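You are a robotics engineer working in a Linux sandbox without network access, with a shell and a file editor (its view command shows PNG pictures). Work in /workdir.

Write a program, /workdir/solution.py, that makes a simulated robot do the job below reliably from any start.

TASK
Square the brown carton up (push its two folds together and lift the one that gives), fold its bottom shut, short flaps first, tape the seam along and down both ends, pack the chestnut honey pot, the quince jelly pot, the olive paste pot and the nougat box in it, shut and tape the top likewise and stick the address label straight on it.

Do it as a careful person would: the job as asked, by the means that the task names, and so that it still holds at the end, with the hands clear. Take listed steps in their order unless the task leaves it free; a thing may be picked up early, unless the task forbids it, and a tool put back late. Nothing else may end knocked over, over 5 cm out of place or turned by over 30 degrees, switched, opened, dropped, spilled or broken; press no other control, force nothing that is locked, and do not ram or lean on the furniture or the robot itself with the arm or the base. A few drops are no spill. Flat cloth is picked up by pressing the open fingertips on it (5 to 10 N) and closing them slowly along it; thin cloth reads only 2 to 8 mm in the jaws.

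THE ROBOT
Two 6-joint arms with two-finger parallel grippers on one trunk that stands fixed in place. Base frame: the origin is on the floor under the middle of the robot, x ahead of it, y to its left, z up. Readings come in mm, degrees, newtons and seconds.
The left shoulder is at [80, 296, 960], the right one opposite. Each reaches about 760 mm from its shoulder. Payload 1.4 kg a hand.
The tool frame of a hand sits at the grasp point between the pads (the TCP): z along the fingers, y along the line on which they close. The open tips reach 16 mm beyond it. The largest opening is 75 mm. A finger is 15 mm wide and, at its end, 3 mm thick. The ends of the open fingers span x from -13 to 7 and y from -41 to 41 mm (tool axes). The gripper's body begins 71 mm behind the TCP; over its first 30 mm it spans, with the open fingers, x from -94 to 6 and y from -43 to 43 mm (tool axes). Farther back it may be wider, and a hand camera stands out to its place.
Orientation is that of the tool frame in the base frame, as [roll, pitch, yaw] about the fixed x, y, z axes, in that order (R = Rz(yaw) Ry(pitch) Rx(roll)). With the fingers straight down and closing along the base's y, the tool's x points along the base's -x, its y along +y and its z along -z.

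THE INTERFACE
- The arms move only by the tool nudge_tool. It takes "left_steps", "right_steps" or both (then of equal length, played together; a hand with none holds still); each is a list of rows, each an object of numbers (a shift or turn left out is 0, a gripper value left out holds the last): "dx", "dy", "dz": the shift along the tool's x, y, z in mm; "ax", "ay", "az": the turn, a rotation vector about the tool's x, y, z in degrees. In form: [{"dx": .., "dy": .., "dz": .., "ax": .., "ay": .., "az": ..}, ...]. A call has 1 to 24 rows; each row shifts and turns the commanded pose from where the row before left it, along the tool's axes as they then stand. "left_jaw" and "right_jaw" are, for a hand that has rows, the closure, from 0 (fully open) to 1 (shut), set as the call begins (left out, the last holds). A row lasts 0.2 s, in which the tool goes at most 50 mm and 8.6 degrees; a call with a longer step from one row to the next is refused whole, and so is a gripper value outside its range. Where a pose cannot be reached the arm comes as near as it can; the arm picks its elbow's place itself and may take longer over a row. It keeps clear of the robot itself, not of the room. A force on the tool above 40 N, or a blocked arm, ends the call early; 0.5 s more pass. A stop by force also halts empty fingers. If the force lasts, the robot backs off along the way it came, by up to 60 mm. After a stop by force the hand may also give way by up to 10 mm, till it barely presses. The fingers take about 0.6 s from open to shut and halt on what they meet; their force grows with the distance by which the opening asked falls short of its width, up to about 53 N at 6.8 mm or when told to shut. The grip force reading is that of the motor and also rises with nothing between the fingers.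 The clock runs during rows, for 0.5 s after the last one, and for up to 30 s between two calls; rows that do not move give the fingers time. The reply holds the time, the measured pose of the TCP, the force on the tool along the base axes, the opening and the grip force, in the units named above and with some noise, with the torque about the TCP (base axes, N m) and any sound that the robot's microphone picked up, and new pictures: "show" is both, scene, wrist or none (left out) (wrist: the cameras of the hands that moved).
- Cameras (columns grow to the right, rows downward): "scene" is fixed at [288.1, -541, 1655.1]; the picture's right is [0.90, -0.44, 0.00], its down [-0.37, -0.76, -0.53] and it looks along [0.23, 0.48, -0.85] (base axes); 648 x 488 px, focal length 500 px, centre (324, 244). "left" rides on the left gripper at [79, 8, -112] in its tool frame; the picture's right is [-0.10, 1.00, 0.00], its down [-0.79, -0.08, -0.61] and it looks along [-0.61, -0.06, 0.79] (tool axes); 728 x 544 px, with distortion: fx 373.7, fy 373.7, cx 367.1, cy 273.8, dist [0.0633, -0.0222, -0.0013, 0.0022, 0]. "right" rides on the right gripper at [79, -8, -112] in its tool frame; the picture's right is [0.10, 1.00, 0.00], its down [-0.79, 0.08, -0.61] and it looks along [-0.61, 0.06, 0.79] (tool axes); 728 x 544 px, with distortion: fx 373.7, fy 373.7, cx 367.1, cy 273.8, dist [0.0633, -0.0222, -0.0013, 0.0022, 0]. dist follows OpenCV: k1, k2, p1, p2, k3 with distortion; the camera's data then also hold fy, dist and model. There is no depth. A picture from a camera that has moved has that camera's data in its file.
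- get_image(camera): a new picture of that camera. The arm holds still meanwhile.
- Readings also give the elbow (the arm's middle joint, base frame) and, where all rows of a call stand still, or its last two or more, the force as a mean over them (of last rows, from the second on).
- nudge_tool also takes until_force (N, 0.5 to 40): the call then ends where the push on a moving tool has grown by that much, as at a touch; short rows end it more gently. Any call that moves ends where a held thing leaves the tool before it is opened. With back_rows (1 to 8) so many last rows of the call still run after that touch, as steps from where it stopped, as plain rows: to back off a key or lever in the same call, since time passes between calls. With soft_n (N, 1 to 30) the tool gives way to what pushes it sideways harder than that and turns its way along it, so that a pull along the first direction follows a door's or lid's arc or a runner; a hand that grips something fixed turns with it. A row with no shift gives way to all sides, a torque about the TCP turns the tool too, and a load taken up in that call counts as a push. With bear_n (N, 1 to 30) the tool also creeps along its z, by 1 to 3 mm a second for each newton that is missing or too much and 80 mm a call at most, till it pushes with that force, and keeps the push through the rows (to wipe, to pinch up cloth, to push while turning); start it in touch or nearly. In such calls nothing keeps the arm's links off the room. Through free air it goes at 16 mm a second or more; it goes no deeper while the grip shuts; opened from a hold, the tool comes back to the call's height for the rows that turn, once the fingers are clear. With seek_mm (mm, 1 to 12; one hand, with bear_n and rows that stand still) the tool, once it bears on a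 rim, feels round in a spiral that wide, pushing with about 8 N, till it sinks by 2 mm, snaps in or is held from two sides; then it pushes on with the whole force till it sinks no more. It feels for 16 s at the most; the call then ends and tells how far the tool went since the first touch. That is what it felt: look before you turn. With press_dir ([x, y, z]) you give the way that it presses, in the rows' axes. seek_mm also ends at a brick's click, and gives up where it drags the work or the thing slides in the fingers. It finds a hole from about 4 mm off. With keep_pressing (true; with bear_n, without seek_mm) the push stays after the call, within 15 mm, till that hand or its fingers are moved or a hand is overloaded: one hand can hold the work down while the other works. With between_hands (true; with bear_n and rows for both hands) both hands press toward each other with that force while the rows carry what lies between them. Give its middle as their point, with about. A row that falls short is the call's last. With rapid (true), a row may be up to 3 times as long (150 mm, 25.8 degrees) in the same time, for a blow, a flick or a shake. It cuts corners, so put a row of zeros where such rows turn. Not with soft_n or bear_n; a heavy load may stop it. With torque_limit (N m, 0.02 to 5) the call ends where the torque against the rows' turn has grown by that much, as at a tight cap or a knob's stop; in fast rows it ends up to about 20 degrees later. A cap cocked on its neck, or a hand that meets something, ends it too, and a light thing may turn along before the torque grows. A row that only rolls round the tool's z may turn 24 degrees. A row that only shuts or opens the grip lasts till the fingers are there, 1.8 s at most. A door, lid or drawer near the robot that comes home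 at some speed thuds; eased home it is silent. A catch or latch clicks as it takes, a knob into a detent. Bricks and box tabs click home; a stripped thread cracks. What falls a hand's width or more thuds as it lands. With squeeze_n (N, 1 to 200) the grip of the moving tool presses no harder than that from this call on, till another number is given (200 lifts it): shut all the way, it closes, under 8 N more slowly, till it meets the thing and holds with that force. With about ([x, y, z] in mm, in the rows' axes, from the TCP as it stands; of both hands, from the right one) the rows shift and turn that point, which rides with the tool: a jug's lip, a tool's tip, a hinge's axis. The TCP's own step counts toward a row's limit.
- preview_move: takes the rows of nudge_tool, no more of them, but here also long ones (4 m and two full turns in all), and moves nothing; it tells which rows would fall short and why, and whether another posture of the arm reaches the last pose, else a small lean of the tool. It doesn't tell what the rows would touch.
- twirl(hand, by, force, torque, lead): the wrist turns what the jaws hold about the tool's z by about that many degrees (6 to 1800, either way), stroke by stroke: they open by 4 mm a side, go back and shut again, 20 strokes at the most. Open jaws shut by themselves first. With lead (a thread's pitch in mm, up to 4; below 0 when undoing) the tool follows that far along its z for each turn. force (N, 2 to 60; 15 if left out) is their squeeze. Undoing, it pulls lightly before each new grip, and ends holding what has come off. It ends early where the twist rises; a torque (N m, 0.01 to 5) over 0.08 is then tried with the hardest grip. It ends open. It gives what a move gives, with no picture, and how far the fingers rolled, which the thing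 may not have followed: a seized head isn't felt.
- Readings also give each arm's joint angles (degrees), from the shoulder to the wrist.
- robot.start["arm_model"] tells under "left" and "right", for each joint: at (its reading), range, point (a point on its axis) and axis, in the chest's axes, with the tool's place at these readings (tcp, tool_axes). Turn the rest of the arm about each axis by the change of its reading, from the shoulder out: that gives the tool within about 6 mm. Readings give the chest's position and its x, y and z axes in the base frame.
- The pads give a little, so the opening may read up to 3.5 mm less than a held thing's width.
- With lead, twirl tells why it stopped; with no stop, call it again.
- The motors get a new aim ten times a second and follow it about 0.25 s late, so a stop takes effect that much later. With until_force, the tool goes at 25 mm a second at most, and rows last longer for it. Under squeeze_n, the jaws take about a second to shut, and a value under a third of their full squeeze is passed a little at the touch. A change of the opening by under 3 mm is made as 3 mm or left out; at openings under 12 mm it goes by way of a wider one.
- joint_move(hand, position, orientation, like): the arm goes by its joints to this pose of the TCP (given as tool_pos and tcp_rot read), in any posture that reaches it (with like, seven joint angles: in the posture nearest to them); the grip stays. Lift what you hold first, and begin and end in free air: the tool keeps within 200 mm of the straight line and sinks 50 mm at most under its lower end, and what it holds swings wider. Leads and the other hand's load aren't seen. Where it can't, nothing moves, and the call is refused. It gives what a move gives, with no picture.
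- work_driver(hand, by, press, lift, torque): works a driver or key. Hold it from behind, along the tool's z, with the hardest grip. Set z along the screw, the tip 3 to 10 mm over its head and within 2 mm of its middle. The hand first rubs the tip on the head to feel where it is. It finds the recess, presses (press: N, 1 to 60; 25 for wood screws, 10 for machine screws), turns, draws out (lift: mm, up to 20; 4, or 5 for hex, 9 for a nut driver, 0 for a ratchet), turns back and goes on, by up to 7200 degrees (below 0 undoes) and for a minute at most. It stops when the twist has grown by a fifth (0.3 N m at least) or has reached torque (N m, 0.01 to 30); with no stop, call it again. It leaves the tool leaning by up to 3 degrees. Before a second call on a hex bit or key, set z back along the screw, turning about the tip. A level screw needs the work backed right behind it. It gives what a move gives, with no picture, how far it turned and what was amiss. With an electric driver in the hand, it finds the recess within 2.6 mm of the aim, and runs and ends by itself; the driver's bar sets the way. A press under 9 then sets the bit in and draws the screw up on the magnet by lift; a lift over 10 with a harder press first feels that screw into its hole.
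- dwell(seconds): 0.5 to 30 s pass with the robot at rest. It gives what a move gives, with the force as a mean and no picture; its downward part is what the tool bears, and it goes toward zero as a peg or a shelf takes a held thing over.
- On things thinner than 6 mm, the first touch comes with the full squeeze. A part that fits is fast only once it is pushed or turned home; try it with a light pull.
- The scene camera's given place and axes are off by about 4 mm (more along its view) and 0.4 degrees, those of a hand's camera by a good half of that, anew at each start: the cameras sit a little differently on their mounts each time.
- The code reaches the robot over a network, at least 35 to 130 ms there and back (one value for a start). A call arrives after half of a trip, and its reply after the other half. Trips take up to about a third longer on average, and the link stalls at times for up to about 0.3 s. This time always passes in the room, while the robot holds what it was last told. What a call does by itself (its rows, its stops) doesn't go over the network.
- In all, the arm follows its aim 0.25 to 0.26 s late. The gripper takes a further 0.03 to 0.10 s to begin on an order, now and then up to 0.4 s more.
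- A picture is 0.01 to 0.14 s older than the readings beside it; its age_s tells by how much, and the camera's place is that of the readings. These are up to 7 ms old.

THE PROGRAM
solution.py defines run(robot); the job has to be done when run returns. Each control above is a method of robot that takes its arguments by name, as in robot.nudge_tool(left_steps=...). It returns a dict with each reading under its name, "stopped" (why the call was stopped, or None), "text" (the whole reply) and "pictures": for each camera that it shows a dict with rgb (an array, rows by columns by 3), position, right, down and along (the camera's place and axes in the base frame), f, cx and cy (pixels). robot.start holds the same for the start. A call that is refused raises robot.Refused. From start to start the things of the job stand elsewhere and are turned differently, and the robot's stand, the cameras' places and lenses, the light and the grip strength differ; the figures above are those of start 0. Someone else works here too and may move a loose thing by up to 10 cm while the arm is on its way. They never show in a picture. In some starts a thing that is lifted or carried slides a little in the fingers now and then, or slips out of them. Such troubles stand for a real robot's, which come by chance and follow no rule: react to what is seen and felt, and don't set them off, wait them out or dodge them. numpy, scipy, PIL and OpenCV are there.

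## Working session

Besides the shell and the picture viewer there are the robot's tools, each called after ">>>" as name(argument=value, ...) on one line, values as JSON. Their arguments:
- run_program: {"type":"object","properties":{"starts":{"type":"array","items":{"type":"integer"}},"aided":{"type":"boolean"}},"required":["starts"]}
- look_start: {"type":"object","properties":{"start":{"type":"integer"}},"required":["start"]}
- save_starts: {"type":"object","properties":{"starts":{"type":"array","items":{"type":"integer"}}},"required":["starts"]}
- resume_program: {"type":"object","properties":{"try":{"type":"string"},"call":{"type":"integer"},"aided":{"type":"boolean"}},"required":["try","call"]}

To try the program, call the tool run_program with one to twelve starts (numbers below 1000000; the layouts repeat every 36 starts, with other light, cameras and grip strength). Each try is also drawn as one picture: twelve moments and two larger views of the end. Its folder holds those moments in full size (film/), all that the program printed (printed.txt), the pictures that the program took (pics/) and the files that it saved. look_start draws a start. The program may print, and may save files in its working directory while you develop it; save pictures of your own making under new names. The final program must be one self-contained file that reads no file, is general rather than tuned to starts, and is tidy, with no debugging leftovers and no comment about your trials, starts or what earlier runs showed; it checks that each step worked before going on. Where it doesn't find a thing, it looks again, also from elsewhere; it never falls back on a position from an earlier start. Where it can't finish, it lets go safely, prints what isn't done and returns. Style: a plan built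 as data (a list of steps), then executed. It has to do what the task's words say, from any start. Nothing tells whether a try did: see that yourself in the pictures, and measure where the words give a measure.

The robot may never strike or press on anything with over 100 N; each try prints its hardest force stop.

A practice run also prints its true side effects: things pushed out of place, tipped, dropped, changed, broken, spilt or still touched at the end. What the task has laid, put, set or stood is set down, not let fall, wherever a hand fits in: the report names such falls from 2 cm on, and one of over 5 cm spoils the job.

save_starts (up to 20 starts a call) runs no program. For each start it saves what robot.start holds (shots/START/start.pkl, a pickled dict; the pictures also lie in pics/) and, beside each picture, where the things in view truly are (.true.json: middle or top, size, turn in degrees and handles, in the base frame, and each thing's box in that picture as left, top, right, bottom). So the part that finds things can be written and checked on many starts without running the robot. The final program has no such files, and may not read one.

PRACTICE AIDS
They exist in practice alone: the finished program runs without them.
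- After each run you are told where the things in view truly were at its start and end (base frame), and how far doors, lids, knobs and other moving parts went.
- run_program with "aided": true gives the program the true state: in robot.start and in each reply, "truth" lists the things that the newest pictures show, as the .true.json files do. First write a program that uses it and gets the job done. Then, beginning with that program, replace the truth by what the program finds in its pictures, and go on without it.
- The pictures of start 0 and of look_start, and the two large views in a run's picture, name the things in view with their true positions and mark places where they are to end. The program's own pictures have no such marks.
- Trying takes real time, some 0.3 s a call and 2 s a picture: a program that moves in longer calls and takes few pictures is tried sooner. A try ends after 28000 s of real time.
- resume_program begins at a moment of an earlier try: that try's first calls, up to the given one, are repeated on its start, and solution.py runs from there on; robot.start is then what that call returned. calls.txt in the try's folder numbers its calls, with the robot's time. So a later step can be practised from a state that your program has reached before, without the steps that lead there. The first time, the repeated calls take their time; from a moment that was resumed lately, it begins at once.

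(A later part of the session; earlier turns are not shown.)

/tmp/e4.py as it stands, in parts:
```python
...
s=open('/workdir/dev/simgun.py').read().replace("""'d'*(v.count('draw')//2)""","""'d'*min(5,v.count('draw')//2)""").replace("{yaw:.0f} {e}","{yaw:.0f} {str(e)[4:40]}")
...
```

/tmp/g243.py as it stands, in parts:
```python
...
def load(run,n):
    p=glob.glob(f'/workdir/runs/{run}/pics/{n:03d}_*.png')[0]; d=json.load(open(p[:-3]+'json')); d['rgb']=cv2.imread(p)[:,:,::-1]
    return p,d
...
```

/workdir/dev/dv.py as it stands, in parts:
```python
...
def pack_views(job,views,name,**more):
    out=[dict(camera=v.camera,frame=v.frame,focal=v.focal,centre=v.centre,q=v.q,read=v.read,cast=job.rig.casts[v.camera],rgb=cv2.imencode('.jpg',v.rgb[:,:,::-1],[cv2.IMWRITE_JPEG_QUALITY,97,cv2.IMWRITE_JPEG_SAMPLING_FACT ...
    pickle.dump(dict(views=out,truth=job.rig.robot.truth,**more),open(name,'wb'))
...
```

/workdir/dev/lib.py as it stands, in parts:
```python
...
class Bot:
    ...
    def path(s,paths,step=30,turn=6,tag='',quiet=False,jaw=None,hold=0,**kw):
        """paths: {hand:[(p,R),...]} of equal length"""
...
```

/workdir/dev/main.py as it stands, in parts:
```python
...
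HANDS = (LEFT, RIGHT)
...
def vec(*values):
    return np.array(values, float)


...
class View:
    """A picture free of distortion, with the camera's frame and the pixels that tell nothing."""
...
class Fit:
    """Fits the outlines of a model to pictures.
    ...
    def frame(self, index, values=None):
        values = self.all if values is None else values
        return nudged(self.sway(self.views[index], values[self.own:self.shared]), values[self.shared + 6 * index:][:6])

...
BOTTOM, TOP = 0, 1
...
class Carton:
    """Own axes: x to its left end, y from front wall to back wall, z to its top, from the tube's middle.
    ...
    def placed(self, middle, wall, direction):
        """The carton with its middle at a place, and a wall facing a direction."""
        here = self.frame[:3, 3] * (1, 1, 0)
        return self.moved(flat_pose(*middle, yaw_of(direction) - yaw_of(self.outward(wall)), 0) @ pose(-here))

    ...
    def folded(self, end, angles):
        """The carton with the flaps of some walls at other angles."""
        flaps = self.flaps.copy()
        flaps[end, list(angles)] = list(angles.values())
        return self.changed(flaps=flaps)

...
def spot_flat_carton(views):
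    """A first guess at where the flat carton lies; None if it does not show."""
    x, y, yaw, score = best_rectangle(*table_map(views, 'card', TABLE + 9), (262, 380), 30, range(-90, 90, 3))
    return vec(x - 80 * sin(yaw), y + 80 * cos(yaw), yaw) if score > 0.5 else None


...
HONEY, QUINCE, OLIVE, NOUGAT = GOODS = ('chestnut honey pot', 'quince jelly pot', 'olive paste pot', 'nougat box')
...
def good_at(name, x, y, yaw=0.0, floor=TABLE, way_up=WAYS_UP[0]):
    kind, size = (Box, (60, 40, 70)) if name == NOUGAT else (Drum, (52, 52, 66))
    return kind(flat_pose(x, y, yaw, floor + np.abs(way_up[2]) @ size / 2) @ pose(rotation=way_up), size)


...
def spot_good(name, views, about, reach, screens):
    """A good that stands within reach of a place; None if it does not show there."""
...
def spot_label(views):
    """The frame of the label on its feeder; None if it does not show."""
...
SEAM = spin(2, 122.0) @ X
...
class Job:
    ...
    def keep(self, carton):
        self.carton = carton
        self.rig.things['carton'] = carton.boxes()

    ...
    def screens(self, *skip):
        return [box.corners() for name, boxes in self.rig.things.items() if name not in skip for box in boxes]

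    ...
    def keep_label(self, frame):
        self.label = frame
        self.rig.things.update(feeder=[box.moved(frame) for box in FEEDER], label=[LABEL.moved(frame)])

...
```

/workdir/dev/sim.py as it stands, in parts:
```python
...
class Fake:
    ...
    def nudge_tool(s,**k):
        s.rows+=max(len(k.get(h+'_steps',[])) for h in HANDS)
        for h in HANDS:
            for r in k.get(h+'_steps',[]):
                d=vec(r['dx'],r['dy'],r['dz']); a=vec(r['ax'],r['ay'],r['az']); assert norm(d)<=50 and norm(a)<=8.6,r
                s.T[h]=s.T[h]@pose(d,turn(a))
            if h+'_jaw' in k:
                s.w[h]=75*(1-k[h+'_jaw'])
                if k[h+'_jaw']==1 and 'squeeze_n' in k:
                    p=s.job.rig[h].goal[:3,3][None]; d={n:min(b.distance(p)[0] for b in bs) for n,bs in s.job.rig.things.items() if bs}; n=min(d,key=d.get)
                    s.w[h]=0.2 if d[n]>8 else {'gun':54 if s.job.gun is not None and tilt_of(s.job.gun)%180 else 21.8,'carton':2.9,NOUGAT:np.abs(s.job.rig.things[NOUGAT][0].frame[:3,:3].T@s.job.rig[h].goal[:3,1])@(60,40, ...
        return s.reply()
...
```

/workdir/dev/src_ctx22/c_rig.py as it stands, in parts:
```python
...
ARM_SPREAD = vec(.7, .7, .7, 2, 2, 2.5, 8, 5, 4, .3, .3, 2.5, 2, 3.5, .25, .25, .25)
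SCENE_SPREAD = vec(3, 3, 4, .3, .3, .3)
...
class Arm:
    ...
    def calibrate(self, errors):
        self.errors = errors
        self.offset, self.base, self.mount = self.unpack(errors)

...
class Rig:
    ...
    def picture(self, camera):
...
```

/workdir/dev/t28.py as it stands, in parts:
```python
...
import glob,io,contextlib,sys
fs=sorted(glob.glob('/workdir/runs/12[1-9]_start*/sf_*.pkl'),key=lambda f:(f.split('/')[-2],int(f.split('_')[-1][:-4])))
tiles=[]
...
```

View /workdir/runs/123_start419/film.png

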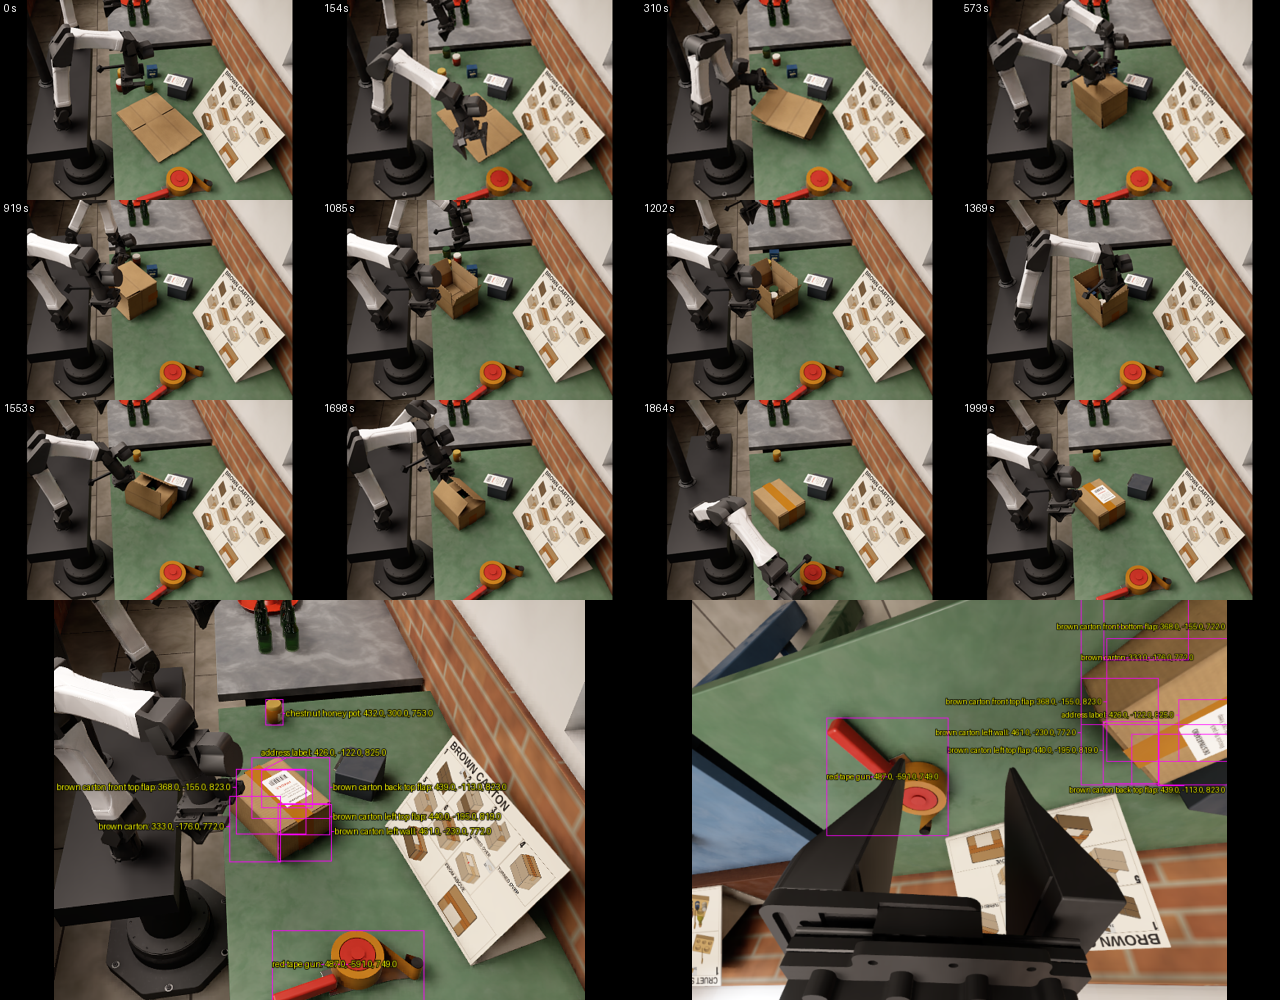

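```bash
cd /workdir && sed -i 's/s.job.rig.things\[NOUGAT\]\[0\].frame/s.job.rig.things[n][0].frame/' dev/sim.py; head -3 runs/123_start419/calls.txt | cut -c1-300; awk '{print}' runs/123_start419/calls.txt | grep -nE "squeeze|get_image" | awk -F'[ ,]+' '{print}' | cut -c1-110 | sed -n '60,125p'; ls runs/123_start419/pics | tr '\n' ' '
```

```text
1 0.1 s get_image
2 0.2 s get_image
3 1.0 s joint_move
319:319 588.0 s get_image
321:321 591.0 s get_image
332:332 612.9 s get_image
334:334 615.0 s get_image
336:336 617.8 s get_image
344:344 632.5 s get_image
353:353 653.2 s get_image
423:423 778.7 s get_image
425:425 783.2 s get_image
427:427 787.4 s get_image
430:430 793.7 s get_image
449:449 832.2 s get_image
451:451 834.6 s get_image
472:472 874.5 s get_image
474:474 877.4 s get_image
495:495 919.0 s get_image
497:497 921.9 s get_image
518:518 963.7 s get_image
520:520 966.4 s get_image
543:543 1010.9 s get_image
545:545 1013.5 s get_image
548:548 1020.2 s get_image
549:549 1020.3 s get_image
565:565 1041.3 s get_image
567:567 1045.1 s get_image
569:569 1048.0 s get_image
573:573 1057.4 s get_image
575:575 1059.9 s get_image
576:576 1060.0 s get_image
580:580 1065.7 s get_image
582:582 1069.4 s get_image
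584:584 1071.9 s get_image
588:588 1081.1 s get_image
589:589 1081.2 s get_image
591:591 1084.8 s get_image
592:592 1084.9 s get_image
609:609 1118.7 s get_image
610:610 1118.8 s get_image
628:628 1154.3 s get_image
629:629 1154.4 s get_image
647:647 1182.5 s get_image
649:649 1186.4 s get_image
651:651 1189.1 s get_image
655:655 1198.9 s get_image
657:657 1202.2 s get_image
658:658 1202.3 s get_image
660:660 1205.7 s get_image
661:661 1205.8 s get_image
678:678 1239.0 s get_image
682:682 1251.0 s get_image
685:685 1259.5 s get_image
687:687 1263.8 s get_image
688:688 1263.9 s get_image
690:690 1269.8 s get_image
691:691 1269.9 s get_image
693:693 1272.0 s get_image
695:695 1275.3 s get_image
696:696 1275.4 s get_image
714:714 1304.5 s get_image
716:716 1308.2 s get_image
718:718 1310.9 s get_image
722:722 1320.8 s get_image
746:746 1369.4 s get_image
748:748 1371.9 s get_image
762:762 1397.2 s get_image
764:764 1399.7 s get_image
000_left.json 000_left.png 000_right.json 000_right.png 000_scene.json 000_scene.png 001_left.json 001_left.png 002_right.json 002_right.png 008_scene.json 008_scene.png 010_left.json 010_left.png 013_left.json 013_left.png 015_left.json 015_left.png 017_left.json 017_left.png 020_left.json 020_left.png 022_left.json 022_left.png 026_left.json 026_left.png 028_left.json 028_left.png 032_right.json 032_right.png 035_right.json 035_right.png 037_right.json 037_right.png 040_right.json 040_right.png 044_right.json 044_right.png 047_right.json 047_right.png 049_right.json 049_right.png 052_right.json 052_right.png 056_left.json 056_left.png 058_left.json 058_left.png 061_left.json 061_left.png 065_right.json 065_right.png 067_right.json 067_right.png 068_scene.json 068_scene.png 070_right.json 070_right.png 073_left.json 073_left.png 074_scene.json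 074_scene.png 093_left.json 093_left.png 094_scene.json 094_scene.png 1067_scene.json 1067_scene.png 1069_right.json 1069_right.png 1071_left.json 1071_left.png 1074_right.json 1074_right.png 1078_left.json 1078_left.png 1080_left.json 1080_left.png 1116_right.json 1116_right.png 1118_right.json 1118_right.png 1119_scene.json 1119_scene.png 1121_right.json 1121_right.png 1123_right.json 1123_right.png 112_scene.json 112_scene.png 1134_scene.json 1134_scene.png 1136_right.json 1136_right.png 1138_right.json 1138_right.png 114_left.json 114_left.png 132_scene.json 132_scene.png 134_left.json 134_left.png 135_scene.json 135_scene.png 137_left.json 137_left.png 163_scene.json 163_scene.png 165_right.json 165_right.png 197_scene.json 197_scene.png 199_right.json 199_right.png 215_scene.json 215_scene.png 217_right.json 217_right.png 232_scene.json 232_scene.png 234_right.json 234_right.png 250_scene.json 250_scene.png 252_right.json 252_right.png 265_scene.json 265_scene.png 267_left.json 267_left.png 283_scene.json 283_scene.png 285_right.json 285_right.png 297_scene.json 297_scene.png 299_left.json 299_left.png 316_scene.json 316_scene.png 318_left.json 318_left.png 333_scene.json 333_scene.png 335_left.json 335_left.png 353_scene.json 353_scene.png 355_right.json 355_right.png 356_scene.json 356_scene.png 358_right.json 358_right.png 360_right.json 360_right.png 371_scene.json 371_scene.png 373_right.json 373_right.png 375_right.json 375_right.png 383_right.json 383_right.png 393_right.json 393_right.png 466_scene.json 466_scene.png 468_right.json 468_right.png 470_left.json 470_left.png 473_right.json 473_right.png 493_scene.json 493_scene.png 495_right.json 495_right.png 516_scene.json 516_scene.png 518_right.json 518_right.png 539_scene.json 539_scene.png 541_right.json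 541_right.png 562_scene.json 562_scene.png 564_right.json 564_right.png 587_scene.json 587_scene.png 589_right.json 589_right.png 592_left.json 592_left.png 593_scene.json 593_scene.png 609_scene.json 609_scene.png 611_left.json 611_left.png 613_right.json 613_right.png 617_left.json 617_left.png 619_left.json 619_left.png 620_scene.json 620_scene.png 624_scene.json 624_scene.png 626_left.json 626_left.png 628_right.json 628_right.png 632_left.json 632_left.png 633_scene.json 633_scene.png 635_left.json 635_left.png 636_scene.json 636_scene.png 653_left.json 653_left.png 654_scene.json 654_scene.png 672_left.json 672_left.png 673_scene.json 673_scene.png 691_scene.json 691_scene.png 693_left.json 693_left.png 695_right.json 695_right.png 699_left.json 699_left.png 701_left.json 701_left.png 702_scene.json 702_scene.png 704_left.json 704_left.png 705_scene.json 705_scene.png 722_left.json 722_left.png 726_right.json 726_right.png 729_left.json 729_left.png 731_left.json 731_left.png 732_scene.json 732_scene.png 734_left.json 734_left.png 735_scene.json 735_scene.png 737_left.json 737_left.png 739_left.json 739_left.png 740_scene.json 740_scene.png 758_scene.json 758_scene.png 760_left.json 760_left.png 762_right.json 762_right.png 766_left.json 766_left.png 790_scene.json 790_scene.png 792_right.json 792_right.png 806_scene.json 806_scene.png 808_right.json 808_right.png 819_scene.json 819_scene.png 821_left.json 821_left.png 837_scene.json 837_scene.png 839_right.json 839_right.png 851_scene.json 851_scene.png 853_left.json 853_left.png 869_scene.json 869_scene.png 871_left.json 871_left.png 896_scene.json 896_scene.png 898_right.json 898_right.png 900_right.json 900_right.png 902_right.json 902_right.png 906_scene.json 906_scene.png 908_left.json 908_left.png 910_right.json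 910_right.png 930_scene.json 930_scene.png 932_right.json 932_right.png 954_scene.json 954_scene.png 956_right.json 956_right.png 974_scene.json 974_scene.png 976_right.json 976_right.png 977_scene.json 977_scene.png 979_right.json 979_right.png 981_right.json 981_right.png 989_right.json 989_right.png 998_right.json 998_right.png 
```

```bash
cd /workdir && cat > /tmp/mm.py <<'E'
import sys,cv2,numpy as np
run=sys.argv[1]; T=[]
for p in sys.argv[2:]:
    im=cv2.resize(cv2.imread(f'/workdir/runs/{run}/pics/{p}.png'),(400,300)); cv2.putText(im,p,(4,16),0,.55,(255,255,0),2); T.append(im)
T+=[T[0]*0]*(-len(T)%4)
cv2.imwrite('/workdir/v/m.png',np.vstack([np.hstack(T[k:k+4]) for k in range(0,len(T),4)]))
E
python /tmp/mm.py 123_start419 592_left 609_scene 617_left 619_left 620_scene 624_scene 632_left 635_left 672_left 699_left 701_left 722_left 726_right 729_left 737_left 766_left; sed -n '546,600p' runs/123_start419/calls.txt | cut -c1-60 | tr '\n' ';'
```

```text
546 1016.3 s nudge_tool;547 1020.1 s nudge_tool;548 1020.2 s get_image;549 1020.3 s get_image;550 1021.1 s nudge_tool;551 1022.4 s nudge_tool;552 1023.6 s nudge_tool;553 1025.0 s nudge_tool;554 1026.1 s nudge_tool;555 1028.9 s nudge_tool;556 1030.7 s nudge_tool;557 1033.1 s nudge_tool;558 1033.9 s joint_move;559 1034.6 s joint_move;560 1035.4 s nudge_tool;561 1037.0 s nudge_tool;562 1038.2 s nudge_tool;563 1040.4 s nudge_tool;564 1041.2 s nudge_tool;565 1041.3 s get_image;566 1045.0 s nudge_tool;567 1045.1 s get_image;568 1047.9 s nudge_tool;569 1048.0 s get_image;570 1051.7 s nudge_tool;571 1054.3 s nudge_tool;572 1057.3 s nudge_tool;573 1057.4 s get_image;574 1059.8 s nudge_tool;575 1059.9 s get_image;576 1060.0 s get_image;577 1062.8 s nudge_tool;578 1064.8 s nudge_tool;579 1065.6 s nudge_tool;580 1065.7 s get_image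;581 1069.3 s nudge_tool;582 1069.4 s get_image;583 1071.8 s nudge_tool;584 1071.9 s get_image;585 1075.5 s nudge_tool;586 1077.5 s nudge_tool;587 1081.0 s nudge_tool;588 1081.1 s get_image;589 1081.2 s get_image;590 1084.7 s nudge_tool;591 1084.8 s get_image;592 1084.9 s get_image;593 1086.2 s nudge_tool;594 1087.4 s nudge_tool;595 1088.6 s nudge_tool;596 1090.0 s nudge_tool;597 1091.2 s nudge_tool;598 1093.9 s nudge_tool;599 1095.9 s nudge_tool;600 1100.9 s nudge_tool;
```

View /workdir/v/m.png

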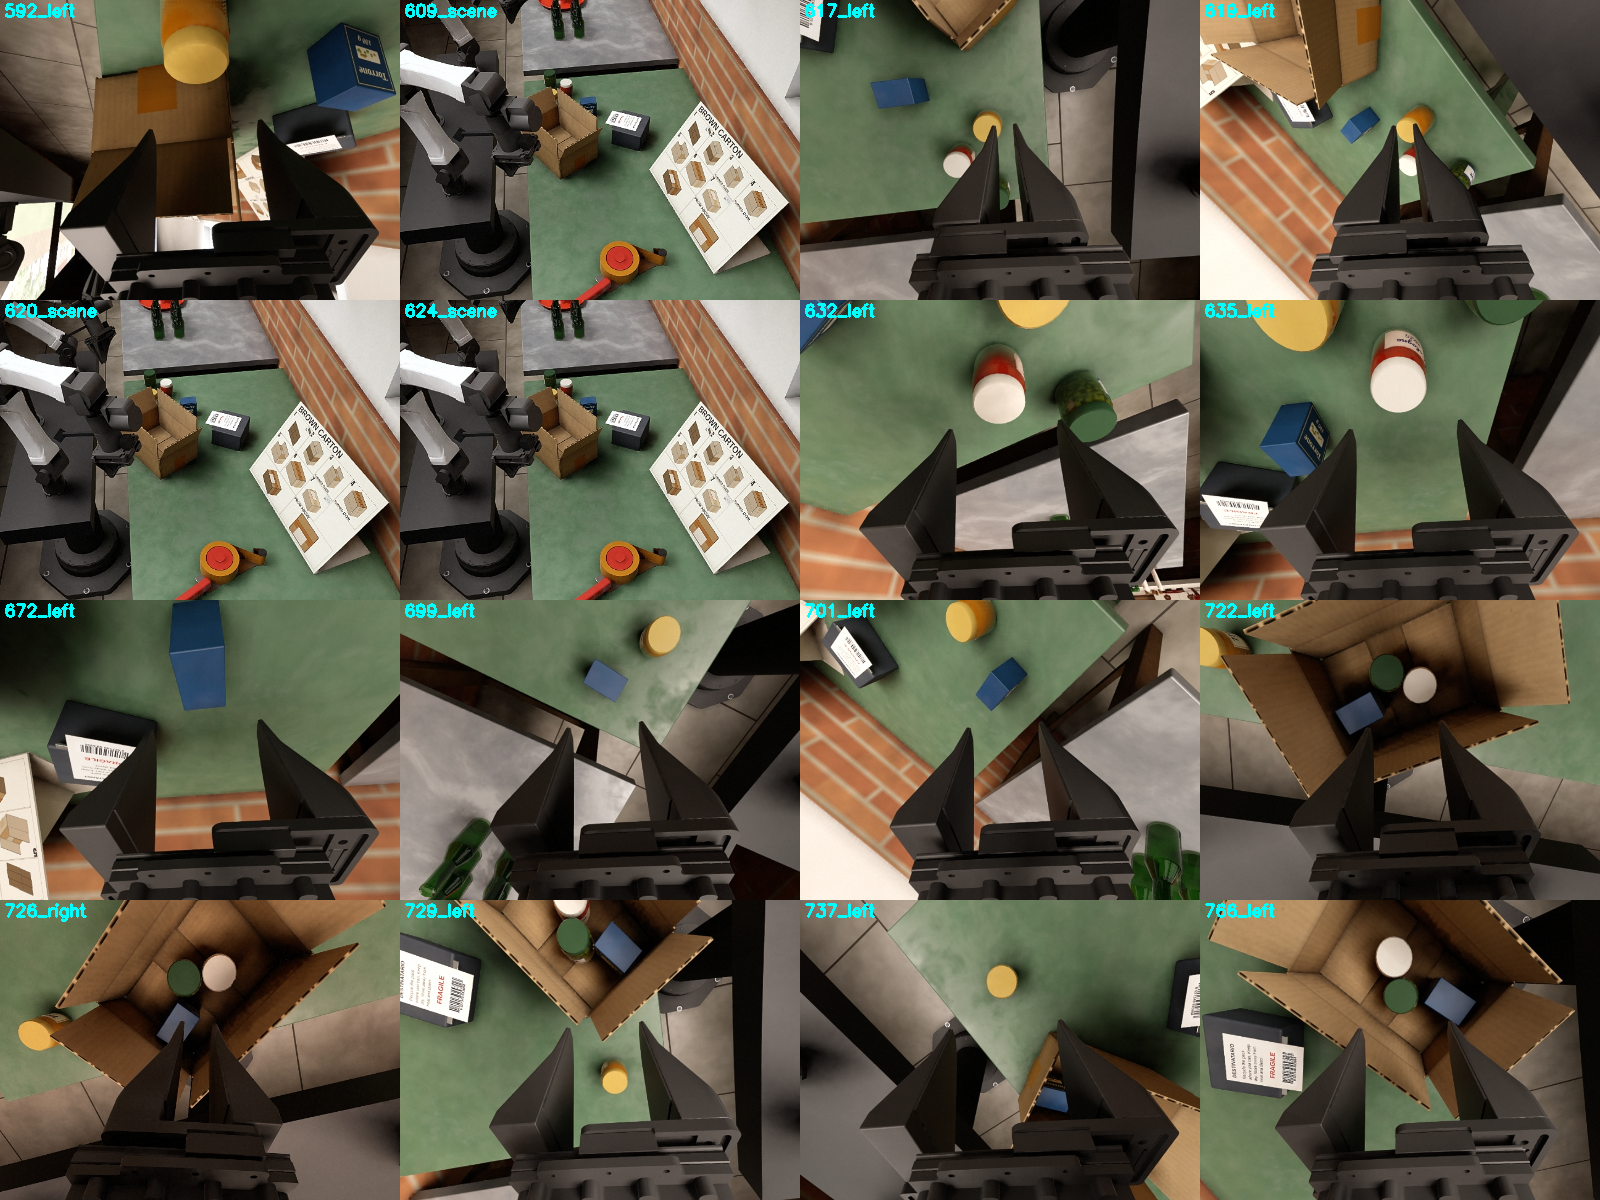

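```bash
cd /workdir && grep -n "joint_move" -B12 -A8 src/c_rig.py | sed -n 1,70p; sed -n 1,40p dev/dv.py | cut -c1-200 | grep -n "def "; grep -n "^def " dev/dv.py; cat runs/123_start419/pics/617_left.json | tr -d ' \n' | cut -c1-500; echo; ls runs/123_start415/pics | grep png | tr '\n' ' '; python /tmp/mm.py 123_start415 $(ls runs/123_start415/pics | grep png | sed 's/.png//' | tail -16)
```

```text
229-                        halves = (trees[0][-1], far) if side == 0 else (far, trees[1][-1])
230-                        return shortcut(halves[0] + halves[1][::-1])
231-        return None
232-
233-    # ---- moving
234-
235-    def synchronise(self, hand):
236-        """Where the commanded pose is only guessed at, makes it known by asking for the pose where the hand is."""
237-        arm = self[hand]
238-        if not arm.aim_known:
239-            angles = Rotation.from_matrix(arm.read[:3, :3]).as_euler('xyz', degrees=True)
240-            with suppress(self.robot.Refused):
241:                reply = self.robot.joint_move(hand=hand, position=arm.read[:3, 3].tolist(), orientation=angles.tolist(),
242-                                              like=np.insert(solve(hand, arm.read)[0], 2, 0).tolist())
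243-                arm.aim, arm.aim_known = arm.read, True
244-                arm.note(reply)
245-
246-    def play(self, rows, jaws=(), hold=0, **options):
247-        """Runs the arms through true joint angles, a row each."""
248-        for hand, width in dict(jaws).items():
249-            options[hand + '_jaw'], self[hand].taken_at = float(np.clip(1 - width / 75, 0, 1)), None
8:    def __init__(s,r,n=0): s._r=r; s.n=n; s.start=r.start; s.Refused=r.Refused; s.truth={}; s.t=0; s.fresh={}
9:    def __getattr__(s,k):
11:        def g(**kw):
19:def state(job,tag='',cams=('scene',),gun=False,names=()):
30:def rep(job,h,tag=''):
33:def save(job,name):
36:def restore(robot,run,name):
19:def state(job,tag='',cams=('scene',),gun=False,names=()):
30:def rep(job,h,tag=''):
33:def save(job,name):
36:def restore(robot,run,name):
42:def begin(robot):
44:def dump(obj,name):
48:def undump(name):
52:def draw(view,parts=(),frame=None,col=(255,0,255),im=None,wire=False):
59:def truth_things(job):
65:def tip_pose(point,rotation): return pose(point-rotation@TIP,rotation)
66:def pad_pose(point,rotation,width,side): return pose(point-rotation@vec(-1,side*width/2,15),rotation)
67:def check(job,h,T,skip=('table','carton','other'),w=None):
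69:def tilts(rig,n,z,spread,x=None):
73:def spot_of(job):
76:def now(job,*names):
78:def cs(job,tag=''):
80:def sheet(job,views,name,parts=None,scale=.6,cols=3):
83:def why(rig,hand,ways,cost=0,skip=(),width=None,work=None,margin=0,need=0,other=None,apart=0):
97:def _c(s,*a,**k):
103:def gun_truth(job):
105:def tq(job,h): return np.array(job.rig.reply.get(h+'_ft_torque',[0,0,0]))*10
106:def others(job,skip=('carton','pot','nougat','feeder','leaflet')):
109:def snap(job,name,target,direction,dist=260,hand=LEFT,**k):
116:def _p(s,rows,*a,**k):
121:def tube(job,tag=''):
125:def truth_goods(job):
128:def goods(job,tag='',cams=('scene',)):
132:def pack_views(job,views,name,**more):
135:def load_views(name):
{"position":[330.6,139.9,1129.9],"right":[-0.9886,0.1466,0.0359],"down":[0.1506,0.9444,0.2923],"along":[0.009,0.2943,-0.9557],"f":373.7,"cx":367.1,"cy":273.8,"fy":373.7,"dist":[0.0633,-0.0222,-0.0013,0.0022,0],"model":"radial","age_s":0.039}

000_left.png 000_right.png 000_scene.png 001_left.png 002_right.png 008_scene.png 010_left.png 013_left.png 015_left.png 018_left.png 020_left.png 023_left.png 025_left.png 027_left.png 032_right.png 035_right.png 037_right.png 040_right.png 044_right.png 047_right.png 049_right.png 052_right.png 056_left.png 058_left.png 061_left.png 065_right.png 067_right.png 068_scene.png 070_right.png 073_left.png 074_scene.png 093_left.png 094_scene.png 113_left.png 115_left.png 116_scene.png 118_left.png 121_left.png 124_left.png 125_scene.png 147_left.png 149_left.png 150_scene.png 156_left.png 157_scene.png 
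```

View /workdir/v/m.png

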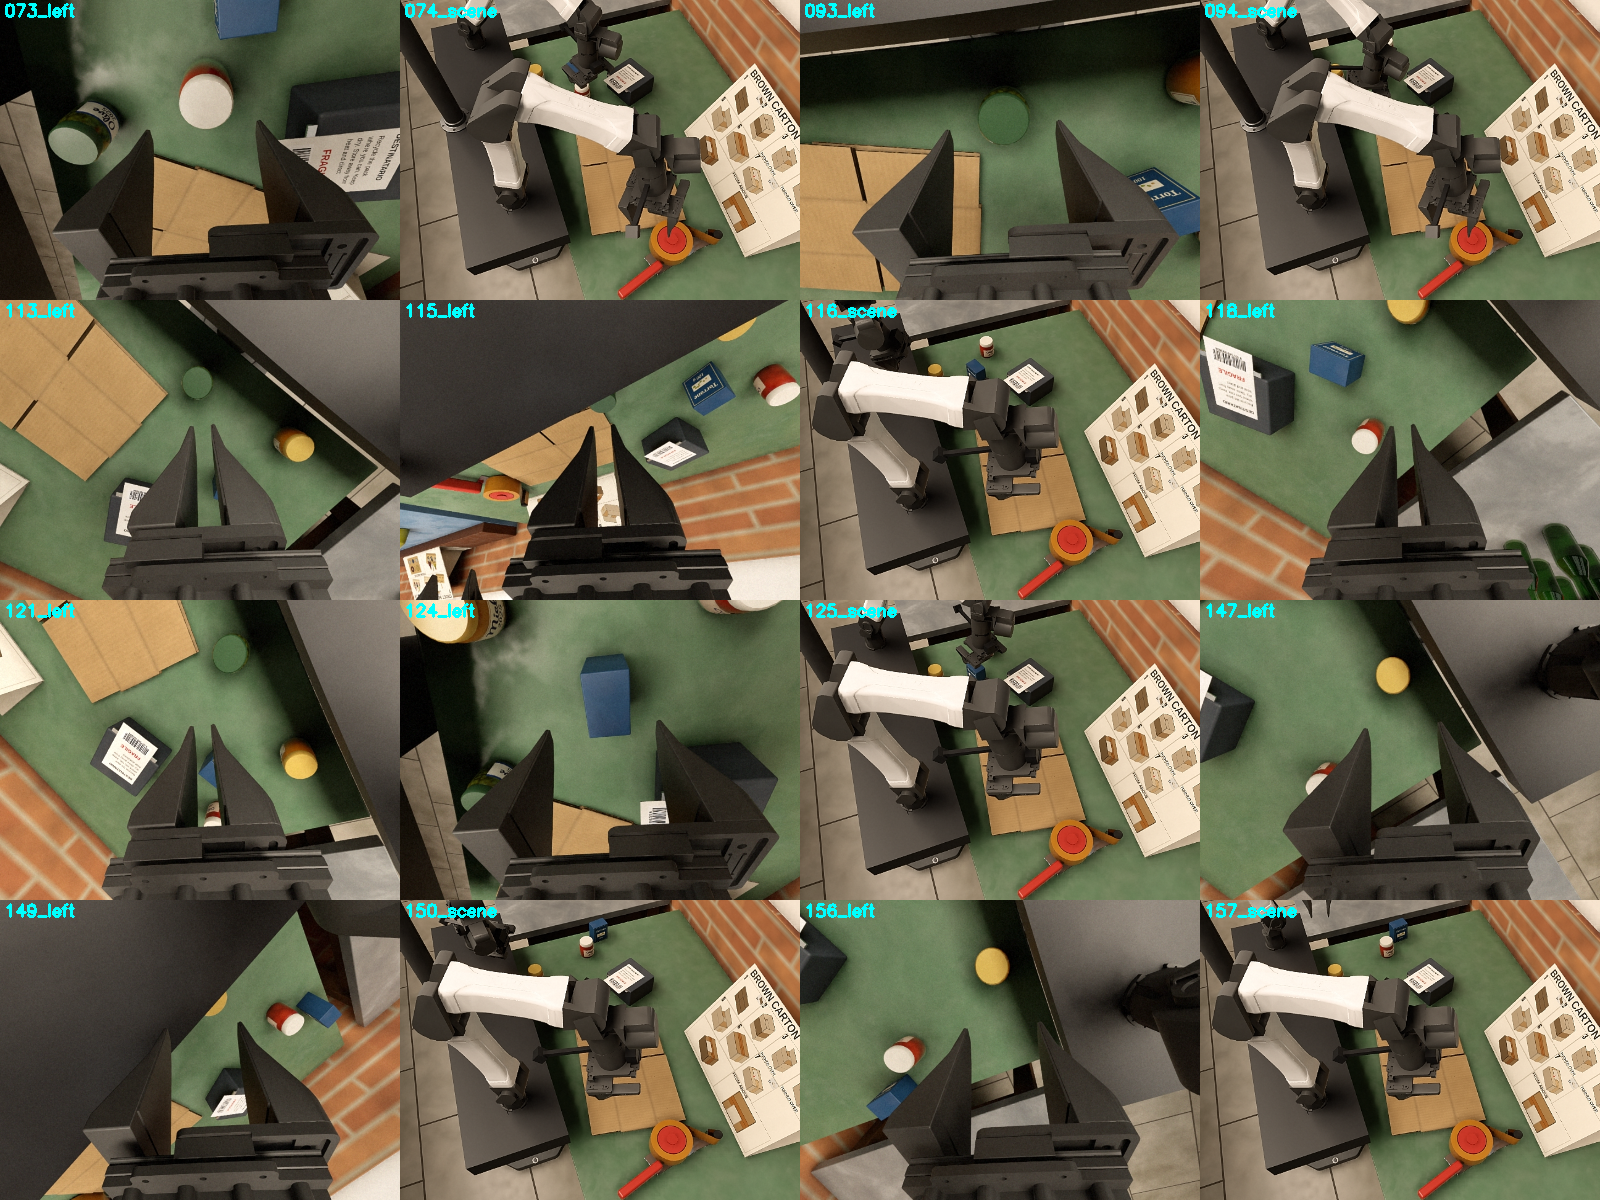

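```bash
cd /workdir && grep -n "def camera_pose" -B32 -A14 src/c_rig.py; grep -n "def __init__" -A16 src/c_rig.py | sed -n 1,50p; grep -n "def look" -A26 src/c_rig.py; sed -n 246,275p src/c_rig.py
```

```text
87-    numbers = np.r_[step[:3, 3], turn_of(step[:3, :3])]
88-    return {key: round(float(n), 4) for key, n in zip(('dx', 'dy', 'dz', 'ax', 'ay', 'az'), numbers)}
89-
90-
91-class Rig:
92-    """Moves the arms, takes pictures and keeps the blocks that stand for the things around."""
93-
94-    def __init__(self, robot):
95-        self.robot, self.random = robot, np.random.default_rng(0)
96-        self.arms = {hand: Arm(hand, robot.start) for hand in HANDS}
97-        self.casts = {name: colour_cast(picture['rgb']) for name, picture in robot.start['pictures'].items()}
98-        self.scene_error = np.zeros(6)
99-        self.things, self.heard, self.leeway = {}, [], 0.0
100-
101-    def __getitem__(self, hand):
102-        return self.arms[hand]
103-
104-    # ---- seeing
105-
106-    def picture(self, camera):
107-        view = View(camera, self.robot.get_image(camera=camera)['pictures'][camera], self.casts[camera])
108-        if camera in HANDS:
109-            arm = self[camera]
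110-            view.q = solve(camera, view.read @ inverse(arm.given_mount))[0]
111-            view.hidden |= view.outline(own_hand_parts(arm.width), arm.mount, grow=8)
112-        view.frame = self.camera_pose(view)
113-        for hand in HANDS:
114-            if hand != camera:
115-                view.hide_balls(*self[hand].balls())
116-        view.hidden |= view.outline([box.corners() for box in TRUNK[:1]], grow=2) * (view.frame[0, 3] < 400)
117-        return view
118-
119:    def camera_pose(self, view, errors=None):
120-        """A camera's true frame, given the errors of the left arm, the right arm and the scene camera."""
121-        errors = np.r_[self[LEFT].errors, self[RIGHT].errors, self.scene_error] if errors is None else errors
122-        if view.q is None:
123-            return nudged(view.read, errors[-6:])
124-        return self[view.camera].camera(view.q, errors[:-6].reshape(2, -1)[HANDS.index(view.camera)])
125-
126-    # ---- keeping clear
127-
128-    @contextmanager
129-    def keeping_free(self, room):
130-        """For a while, ways keep out of this room too."""
131-        self.things['free'] = room
132-        try:
133-            yield
13:    def __init__(self, hand, start):
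14-        self.hand, self.taken_at, self.aim_known, self.push = hand, None, False, 0 * Z
15-        self.carry()
16-        self.note(start)
17-        self.aim = self.read
18-        self.given_mount = inverse(self.read) @ camera_frame(start['pictures'][hand])
19-        self.calibrate(np.zeros(len(ARM_SPREAD)))
20-
21-    def carry(self, name=None, load=np.zeros((0, 4))):
22-        """Notes what rides with the tool, and balls that cover it in the tool's axes."""
23-        self.carried, self.load = name, load
24-
25-    def unpack(self, errors):
26-        shoulder = shoulder_axis(self.hand)
27-        base = pose(shoulder + errors[6:9], turn([errors[9], errors[10] - 0.85, 0])) @ pose(-shoulder)
28-        return errors[:6], base, nudged(self.given_mount, errors[11:])
29-
--
94:    def __init__(self, robot):
95-        self.robot, self.random = robot, np.random.default_rng(0)
96-        self.arms = {hand: Arm(hand, robot.start) for hand in HANDS}
97-        self.casts = {name: colour_cast(picture['rgb']) for name, picture in robot.start['pictures'].items()}
98-        self.scene_error = np.zeros(6)
99-        self.things, self.heard, self.leeway = {}, [], 0.0
100-
101-    def __getitem__(self, hand):
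102-        return self.arms[hand]
103-
104-    # ---- seeing
105-
106-    def picture(self, camera):
107-        view = View(camera, self.robot.get_image(camera=camera)['pictures'][camera], self.casts[camera])
108-        if camera in HANDS:
109-            arm = self[camera]
110-            view.q = solve(camera, view.read @ inverse(arm.given_mount))[0]
384:    def look(self, hand, target, direction=-Z, distance=350.0, roll=None, pixel=(367, 150), margin=30.0, firm=1.0):
385-        """A picture of the target from a clear place, as near as can be to the given line of sight."""
386-        arm, count = self[hand], 2500
387-        sight = unit(unit(direction) + self.random.normal(0, 1, (count, 3)) * self.random.uniform(0, 0.5, (count, 1)))
388-        far = distance * self.random.uniform(0.8, 1.3, count)
389-        own_sight = arm.mount[:3, :3] @ vec((pixel[0] - 367) / 374, (pixel[1] - 274) / 374, 1)
390-        rotation = axes(sight, self.random.normal(0, 1, (count, 3))) @ axes(own_sight, X).T
391-        q, room = arm.reach(pose(target - sight * far[:, None] - rotation @ arm.mount[:3, 3], rotation))
392-        cost = firm * np.degrees(np.arccos(np.clip(sight @ unit(direction), -1, 1))) + 40 * np.abs(np.log(far / distance))
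393-        cost += 0.04 * np.abs(q - arm.q).sum(1) if roll is None else 0.3 * np.abs(q[:, 5] - roll)
394-        order = [k for k in np.argsort(cost) if room[k] > 6 and 25 < q[k, 4] < 155][:150]
395-        free = [k for k, gap in zip(order, self.clearance(hand, q[order])) if gap > margin] if order else []
396-        for k in free[:4]:
397-            if self.route(hand, q[k], tries=60) is not None:
398-                self.travel(hand, q[k], hold=2)
399-                return self.picture(hand)
400-        return None
401-
402-    def tour(self, hand, target, count):
403-        """Pictures of the target from postures that differ as much as can be."""
404-        arm, views = self[hand], []
405-        q = self.random.uniform([-60, -30, 20, -70, 35, -110], [100, 90, 165, 80, 145, 110], (120000, 6))
406-        camera = arm.forward(q) @ arm.mount
407-        seen = np.einsum('nij,ni->nj', camera[:, :3, :3], target - camera[:, :3, 3])
408-        across, down = (seen[:, :2] / np.maximum(seen[:, 2:], 1)).T
409-        steep = camera[:, 2, 3] - target[2] > 0.6 * norm(seen)
410-        q = q[steep & (seen[:, 2] > 220) & (norm(seen) < 520) & (np.abs(across) < 0.3) & (np.abs(down + 0.27) < 0.15)]
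    def play(self, rows, jaws=(), hold=0, **options):
        """Runs the arms through true joint angles, a row each."""
        for hand, width in dict(jaws).items():
            options[hand + '_jaw'], self[hand].taken_at = float(np.clip(1 - width / 75, 0, 1)), None
        self.send({hand: [self[hand].reading(q) for q in line] for hand, line in rows.items()}, hold, options)

    def send(self, aims, hold, options, patience=8):
        """Commands tool frames. It goes on after a row that fell a little short, and after a loose thing left the fingers."""
        if any(aims.values()):
            aims = self.side_by_side(aims, {hand: self[hand].aim for hand in aims}, 48, 8.5)
        aims = {hand: [self[hand].aim, *frames] for hand, frames in aims.items()}
        aims = {hand: frames + frames[-1:] * hold for hand, frames in aims.items()}
        count = len(next(iter(aims.values()))) - 1
        for first in range(0, count, 24):
            steps = {hand + '_steps': [row_between(a, b) for a, b in zip(frames[first:first + 24], frames[first + 1:])]
                     for hand, frames in aims.items()}
            reply = self.robot.nudge_tool(**steps, **options)
            self.heard += re.findall(r'\w+', ' '.join(re.findall(r'heard:(.*)', reply['text'])))
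            for arm in self.arms.values():
                arm.note(reply)
            for hand, frames in aims.items():
                self[hand].aim = frames[min(first + 24, count)]
            if reply['stopped'] or 'out of reach' in reply['text']:
                aims = {hand: aims.get(hand, [self[hand].aim] * (count + 1)) for hand in HANDS}
                slid = re.search(r'row (?P<row>\d+) \((?P<hand>\w+) hand.*left the tool', reply['stopped'] or '')
                short = re.search(r'(?P<hand>\w+) hand out of reach.*\(row (?P<row>\d+):.*short by (?P<by>\d+)', reply['text'])
                cause = slid if reply['stopped'] else short
                done = first + int(cause['row']) if cause else 0
                for hand, arm in self.arms.items():
                    arm.aim, arm.aim_known = aims[hand][done] if cause and not slid else arm.read, False
```

```bash
cd /workdir/dev && cat > replay.py <<'E'
"""views of an unaided run, rebuilt from its pictures"""
from dv import *
import glob,json,io,contextlib
def pic(path):
    d=json.load(open(path[:-3]+'json')); d['rgb']=cv2.imread(path)[:,:,::-1].copy(); return d
class Rb:
    def get_image(s,camera): return {'pictures':{camera:pic(s.path)}}
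def rebuild(run,start):
    rb=Rb(); rb.start=pickle.load(open(f'/workdir/shots/{start}/start.pkl','rb')); job=Job(rb); rig=job.rig
    files={int(f.split('/')[-1].split('_')[0]):f for f in glob.glob(f'/workdir/runs/{run}_start{start}/pics/*.png')}
    def view(n,w=75):
        rb.path=files[n]; cam=rb.path.split('_')[-1][:-4]
        if cam in HANDS: rig[cam].width=w
        return rig.picture(cam)
    main.View.hide_balls=lambda *a:None
    ns=sorted(files)[1:20]; views=[view(n) for n in ns]; spot=spot_flat_carton(views[:3])
    fit=Fit(flat_shape,spot,(30,30,6),views,48,sway=rig.camera_pose,extra_spread=np.r_[ARM_SPREAD,ARM_SPREAD,SCENE_SPREAD])
    for h,e in zip(HANDS,fit.extra[:-6].reshape(2,-1)): rig[h].calibrate(e)
    rig.scene_error=fit.extra[-6:]; print('cal',fit.quality,fit.values); job.keep(Carton(fit.values))
    return job,view
if __name__=='__main__':
    os.makedirs('/workdir/runs/129_start415',exist_ok=True); os.chdir('/workdir/runs/129_start415')
    job,view=rebuild(123,415); rig=job.rig
    for n,v in {HONEY:(221,195,0),QUINCE:(431,269,0),NOUGAT:(356,156,-70)}.items(): rig.things[n]=[good_at(n,*v)]
    vs=[view(n,12) for n in (113,115,116,118,121)]; job.keep_label(spot_label(vs))
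    for k in (3,4,5): pack_views(job,vs[:k],f'sf_{k}.pkl',a=(OLIVE,vec(232,-6,753),50*k,job.screens(OLIVE)),t=dict(centre=[238,-10,753],yaw=0,tilt=0))
    job,view=rebuild(123,419); rig=job.rig
    vs=[view(617,12),view(619,12),view(620)]
    for n in GOODS: rig.things[n]=[spot_good(n,vs+[view(632)],vec(400,250,753),300,[]) or good_at(n,0,0)]; print(n,rig.things[n][0].frame[:2,3])
    h=spot_good(HONEY,[view(592),view(593)],vec(330,130,753),100,[]); print('before',h and h.frame[:2,3])
    c=Carton((0,0,0),90,-90).folded(BOTTOM,dict.fromkeys(range(4),90)).placed(vec(380,-55),1,SEAM); job.keep(c)
    pack_views(job,vs,'sf_419.pkl',a=(HONEY,vec(329,132,753),150,job.screens(HONEY)),t=dict(centre=rig.things[HONEY][0].frame[:3,3],yaw=0,tilt=0))
E
sed -n 275,296p ../src/c_rig.py
```

```text
                    arm.aim, arm.aim_known = aims[hand][done] if cause and not slid else arm.read, False
                    self.synchronise(hand)
                if not (cause and patience) or (self[slid['hand']].taken_at is not None if slid else int(short['by']) > 12):
                    raise Stopped(reply['stopped'] or 'an arm has fallen short')
                if not slid:
                    aims[short['hand']][done] = self[short['hand']].aim
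                return self.send({hand: frames[done:] for hand, frames in aims.items()}, 0, options, patience - 1)

    def side_by_side(self, ways, starts, step, twist, least=1):
        """For each hand as many tool frames, a row apart, on straight lines through the frames of its way."""
        ways = {hand: [starts[hand]] + list(np.reshape(way, (-1, 4, 4))) for hand, way in ways.items()}
        frames = {hand: [] for hand in ways}
        for k in range(1, len(next(iter(ways.values())))):
            count = max(least * (k == 1), *(len(between(way[k - 1], way[k], step, twist)) for way in ways.values()))
            for hand, way in ways.items():
                change = change_between(way[k - 1], way[k])
                frames[hand] += [nudged(way[k - 1], change * n / count) for n in range(1, count + 1)]
        return {hand: np.array(line) for hand, line in frames.items()}

    def joints(self, hand, frames):
        q, room = self[hand].reach(frames)
        if room.min() < 0:
```

>>> save_starts(starts=[415,419])

```text
shots/415: start.pkl, pics/000_scene.true.json, pics/000_right.true.json, pics/000_left.true.json
shots/419: start.pkl, pics/000_scene.true.json, pics/000_right.true.json, pics/000_left.true.json
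```

```bash
cd /workdir/dev && OPENBLAS_NUM_THREADS=1 python replay.py && sed -i "s#runs/12\[1-9\]_start#runs/'+os.environ.get('R','12[1-9]')+'_start#" t28.py && R=129 OPENBLAS_NUM_THREADS=1 python t28.py
```

```text
cal 0.9638225255972697 [ 397.4 -168.1   -9.2]Traceback (most recent call last):
  File "/workdir/dev/replay.py", line 26, in <module>
    for k in (3,4,5): pack_views(job,vs[:k],f'sf_{k}.pkl',a=(OLIVE,vec(232,-6,753),50*k,job.screens(OLIVE)),t=dict(centre=[238,-10,753],yaw=0,tilt=0))
                      ~~~~~~~~~~^^^^^^^^^^^^^^^^^^^^^^^^^^^^^^^^^^^^^^^^^^^^^^^^^^^^^^^^^^^^^^^^^^^^^^^^^^^^^^^^^^^^^^^^^^^^^^^^^^^^^^^^^^^^^^^^^^^^^^
  File "/workdir/dev/dv.py", line 134, in pack_views
    pickle.dump(dict(views=out,truth=job.rig.robot.truth,**more),open(name,'wb'))
                                     ^^^^^^^^^^^^^^^^^^^
AttributeError: 'Rb' object has no attribute 'truth'
```

```bash
cd /workdir/dev && sed -i 's/^class Rb:/class Rb:\n    truth={}/' replay.py && OPENBLAS_NUM_THREADS=1 python replay.py && sed -i "s#runs/12\[1-9\]_start#runs/'+os.environ.get('R','12[1-9]')+'_start#" t28.py && R=129 OPENBLAS_NUM_THREADS=1 python t28.py
```

```text
cal 0.9638225255972697 [ 397.4 -168.1   -9.2]
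cal 0.9695035460992908 [ 449.2 -173.1   27.7]
chestnut honey pot [369.9 205.7]
quince jelly pot [435.7 267.8]
olive paste pot [374.4 345.4]
nougat box [508.4 128.7]
before [334.2 131.5]
start415/sf_3 oli 3 150 0 None  0.2 0.71  0.1 0.71 1.7
start415/sf_4 oli 4 200 0 None  0.2 0.7  0.08 0.68 2.2
start415/sf_5 oli 5 250 0 (90, array([-29., 210.]), 96)  0.16 0.82  0.13 0.92 2.8
start415/sf_419 che 3 150 0 (90, array([  -9., -179.]), 17)  0.11 1.11  0.24 1.1 1.7
```

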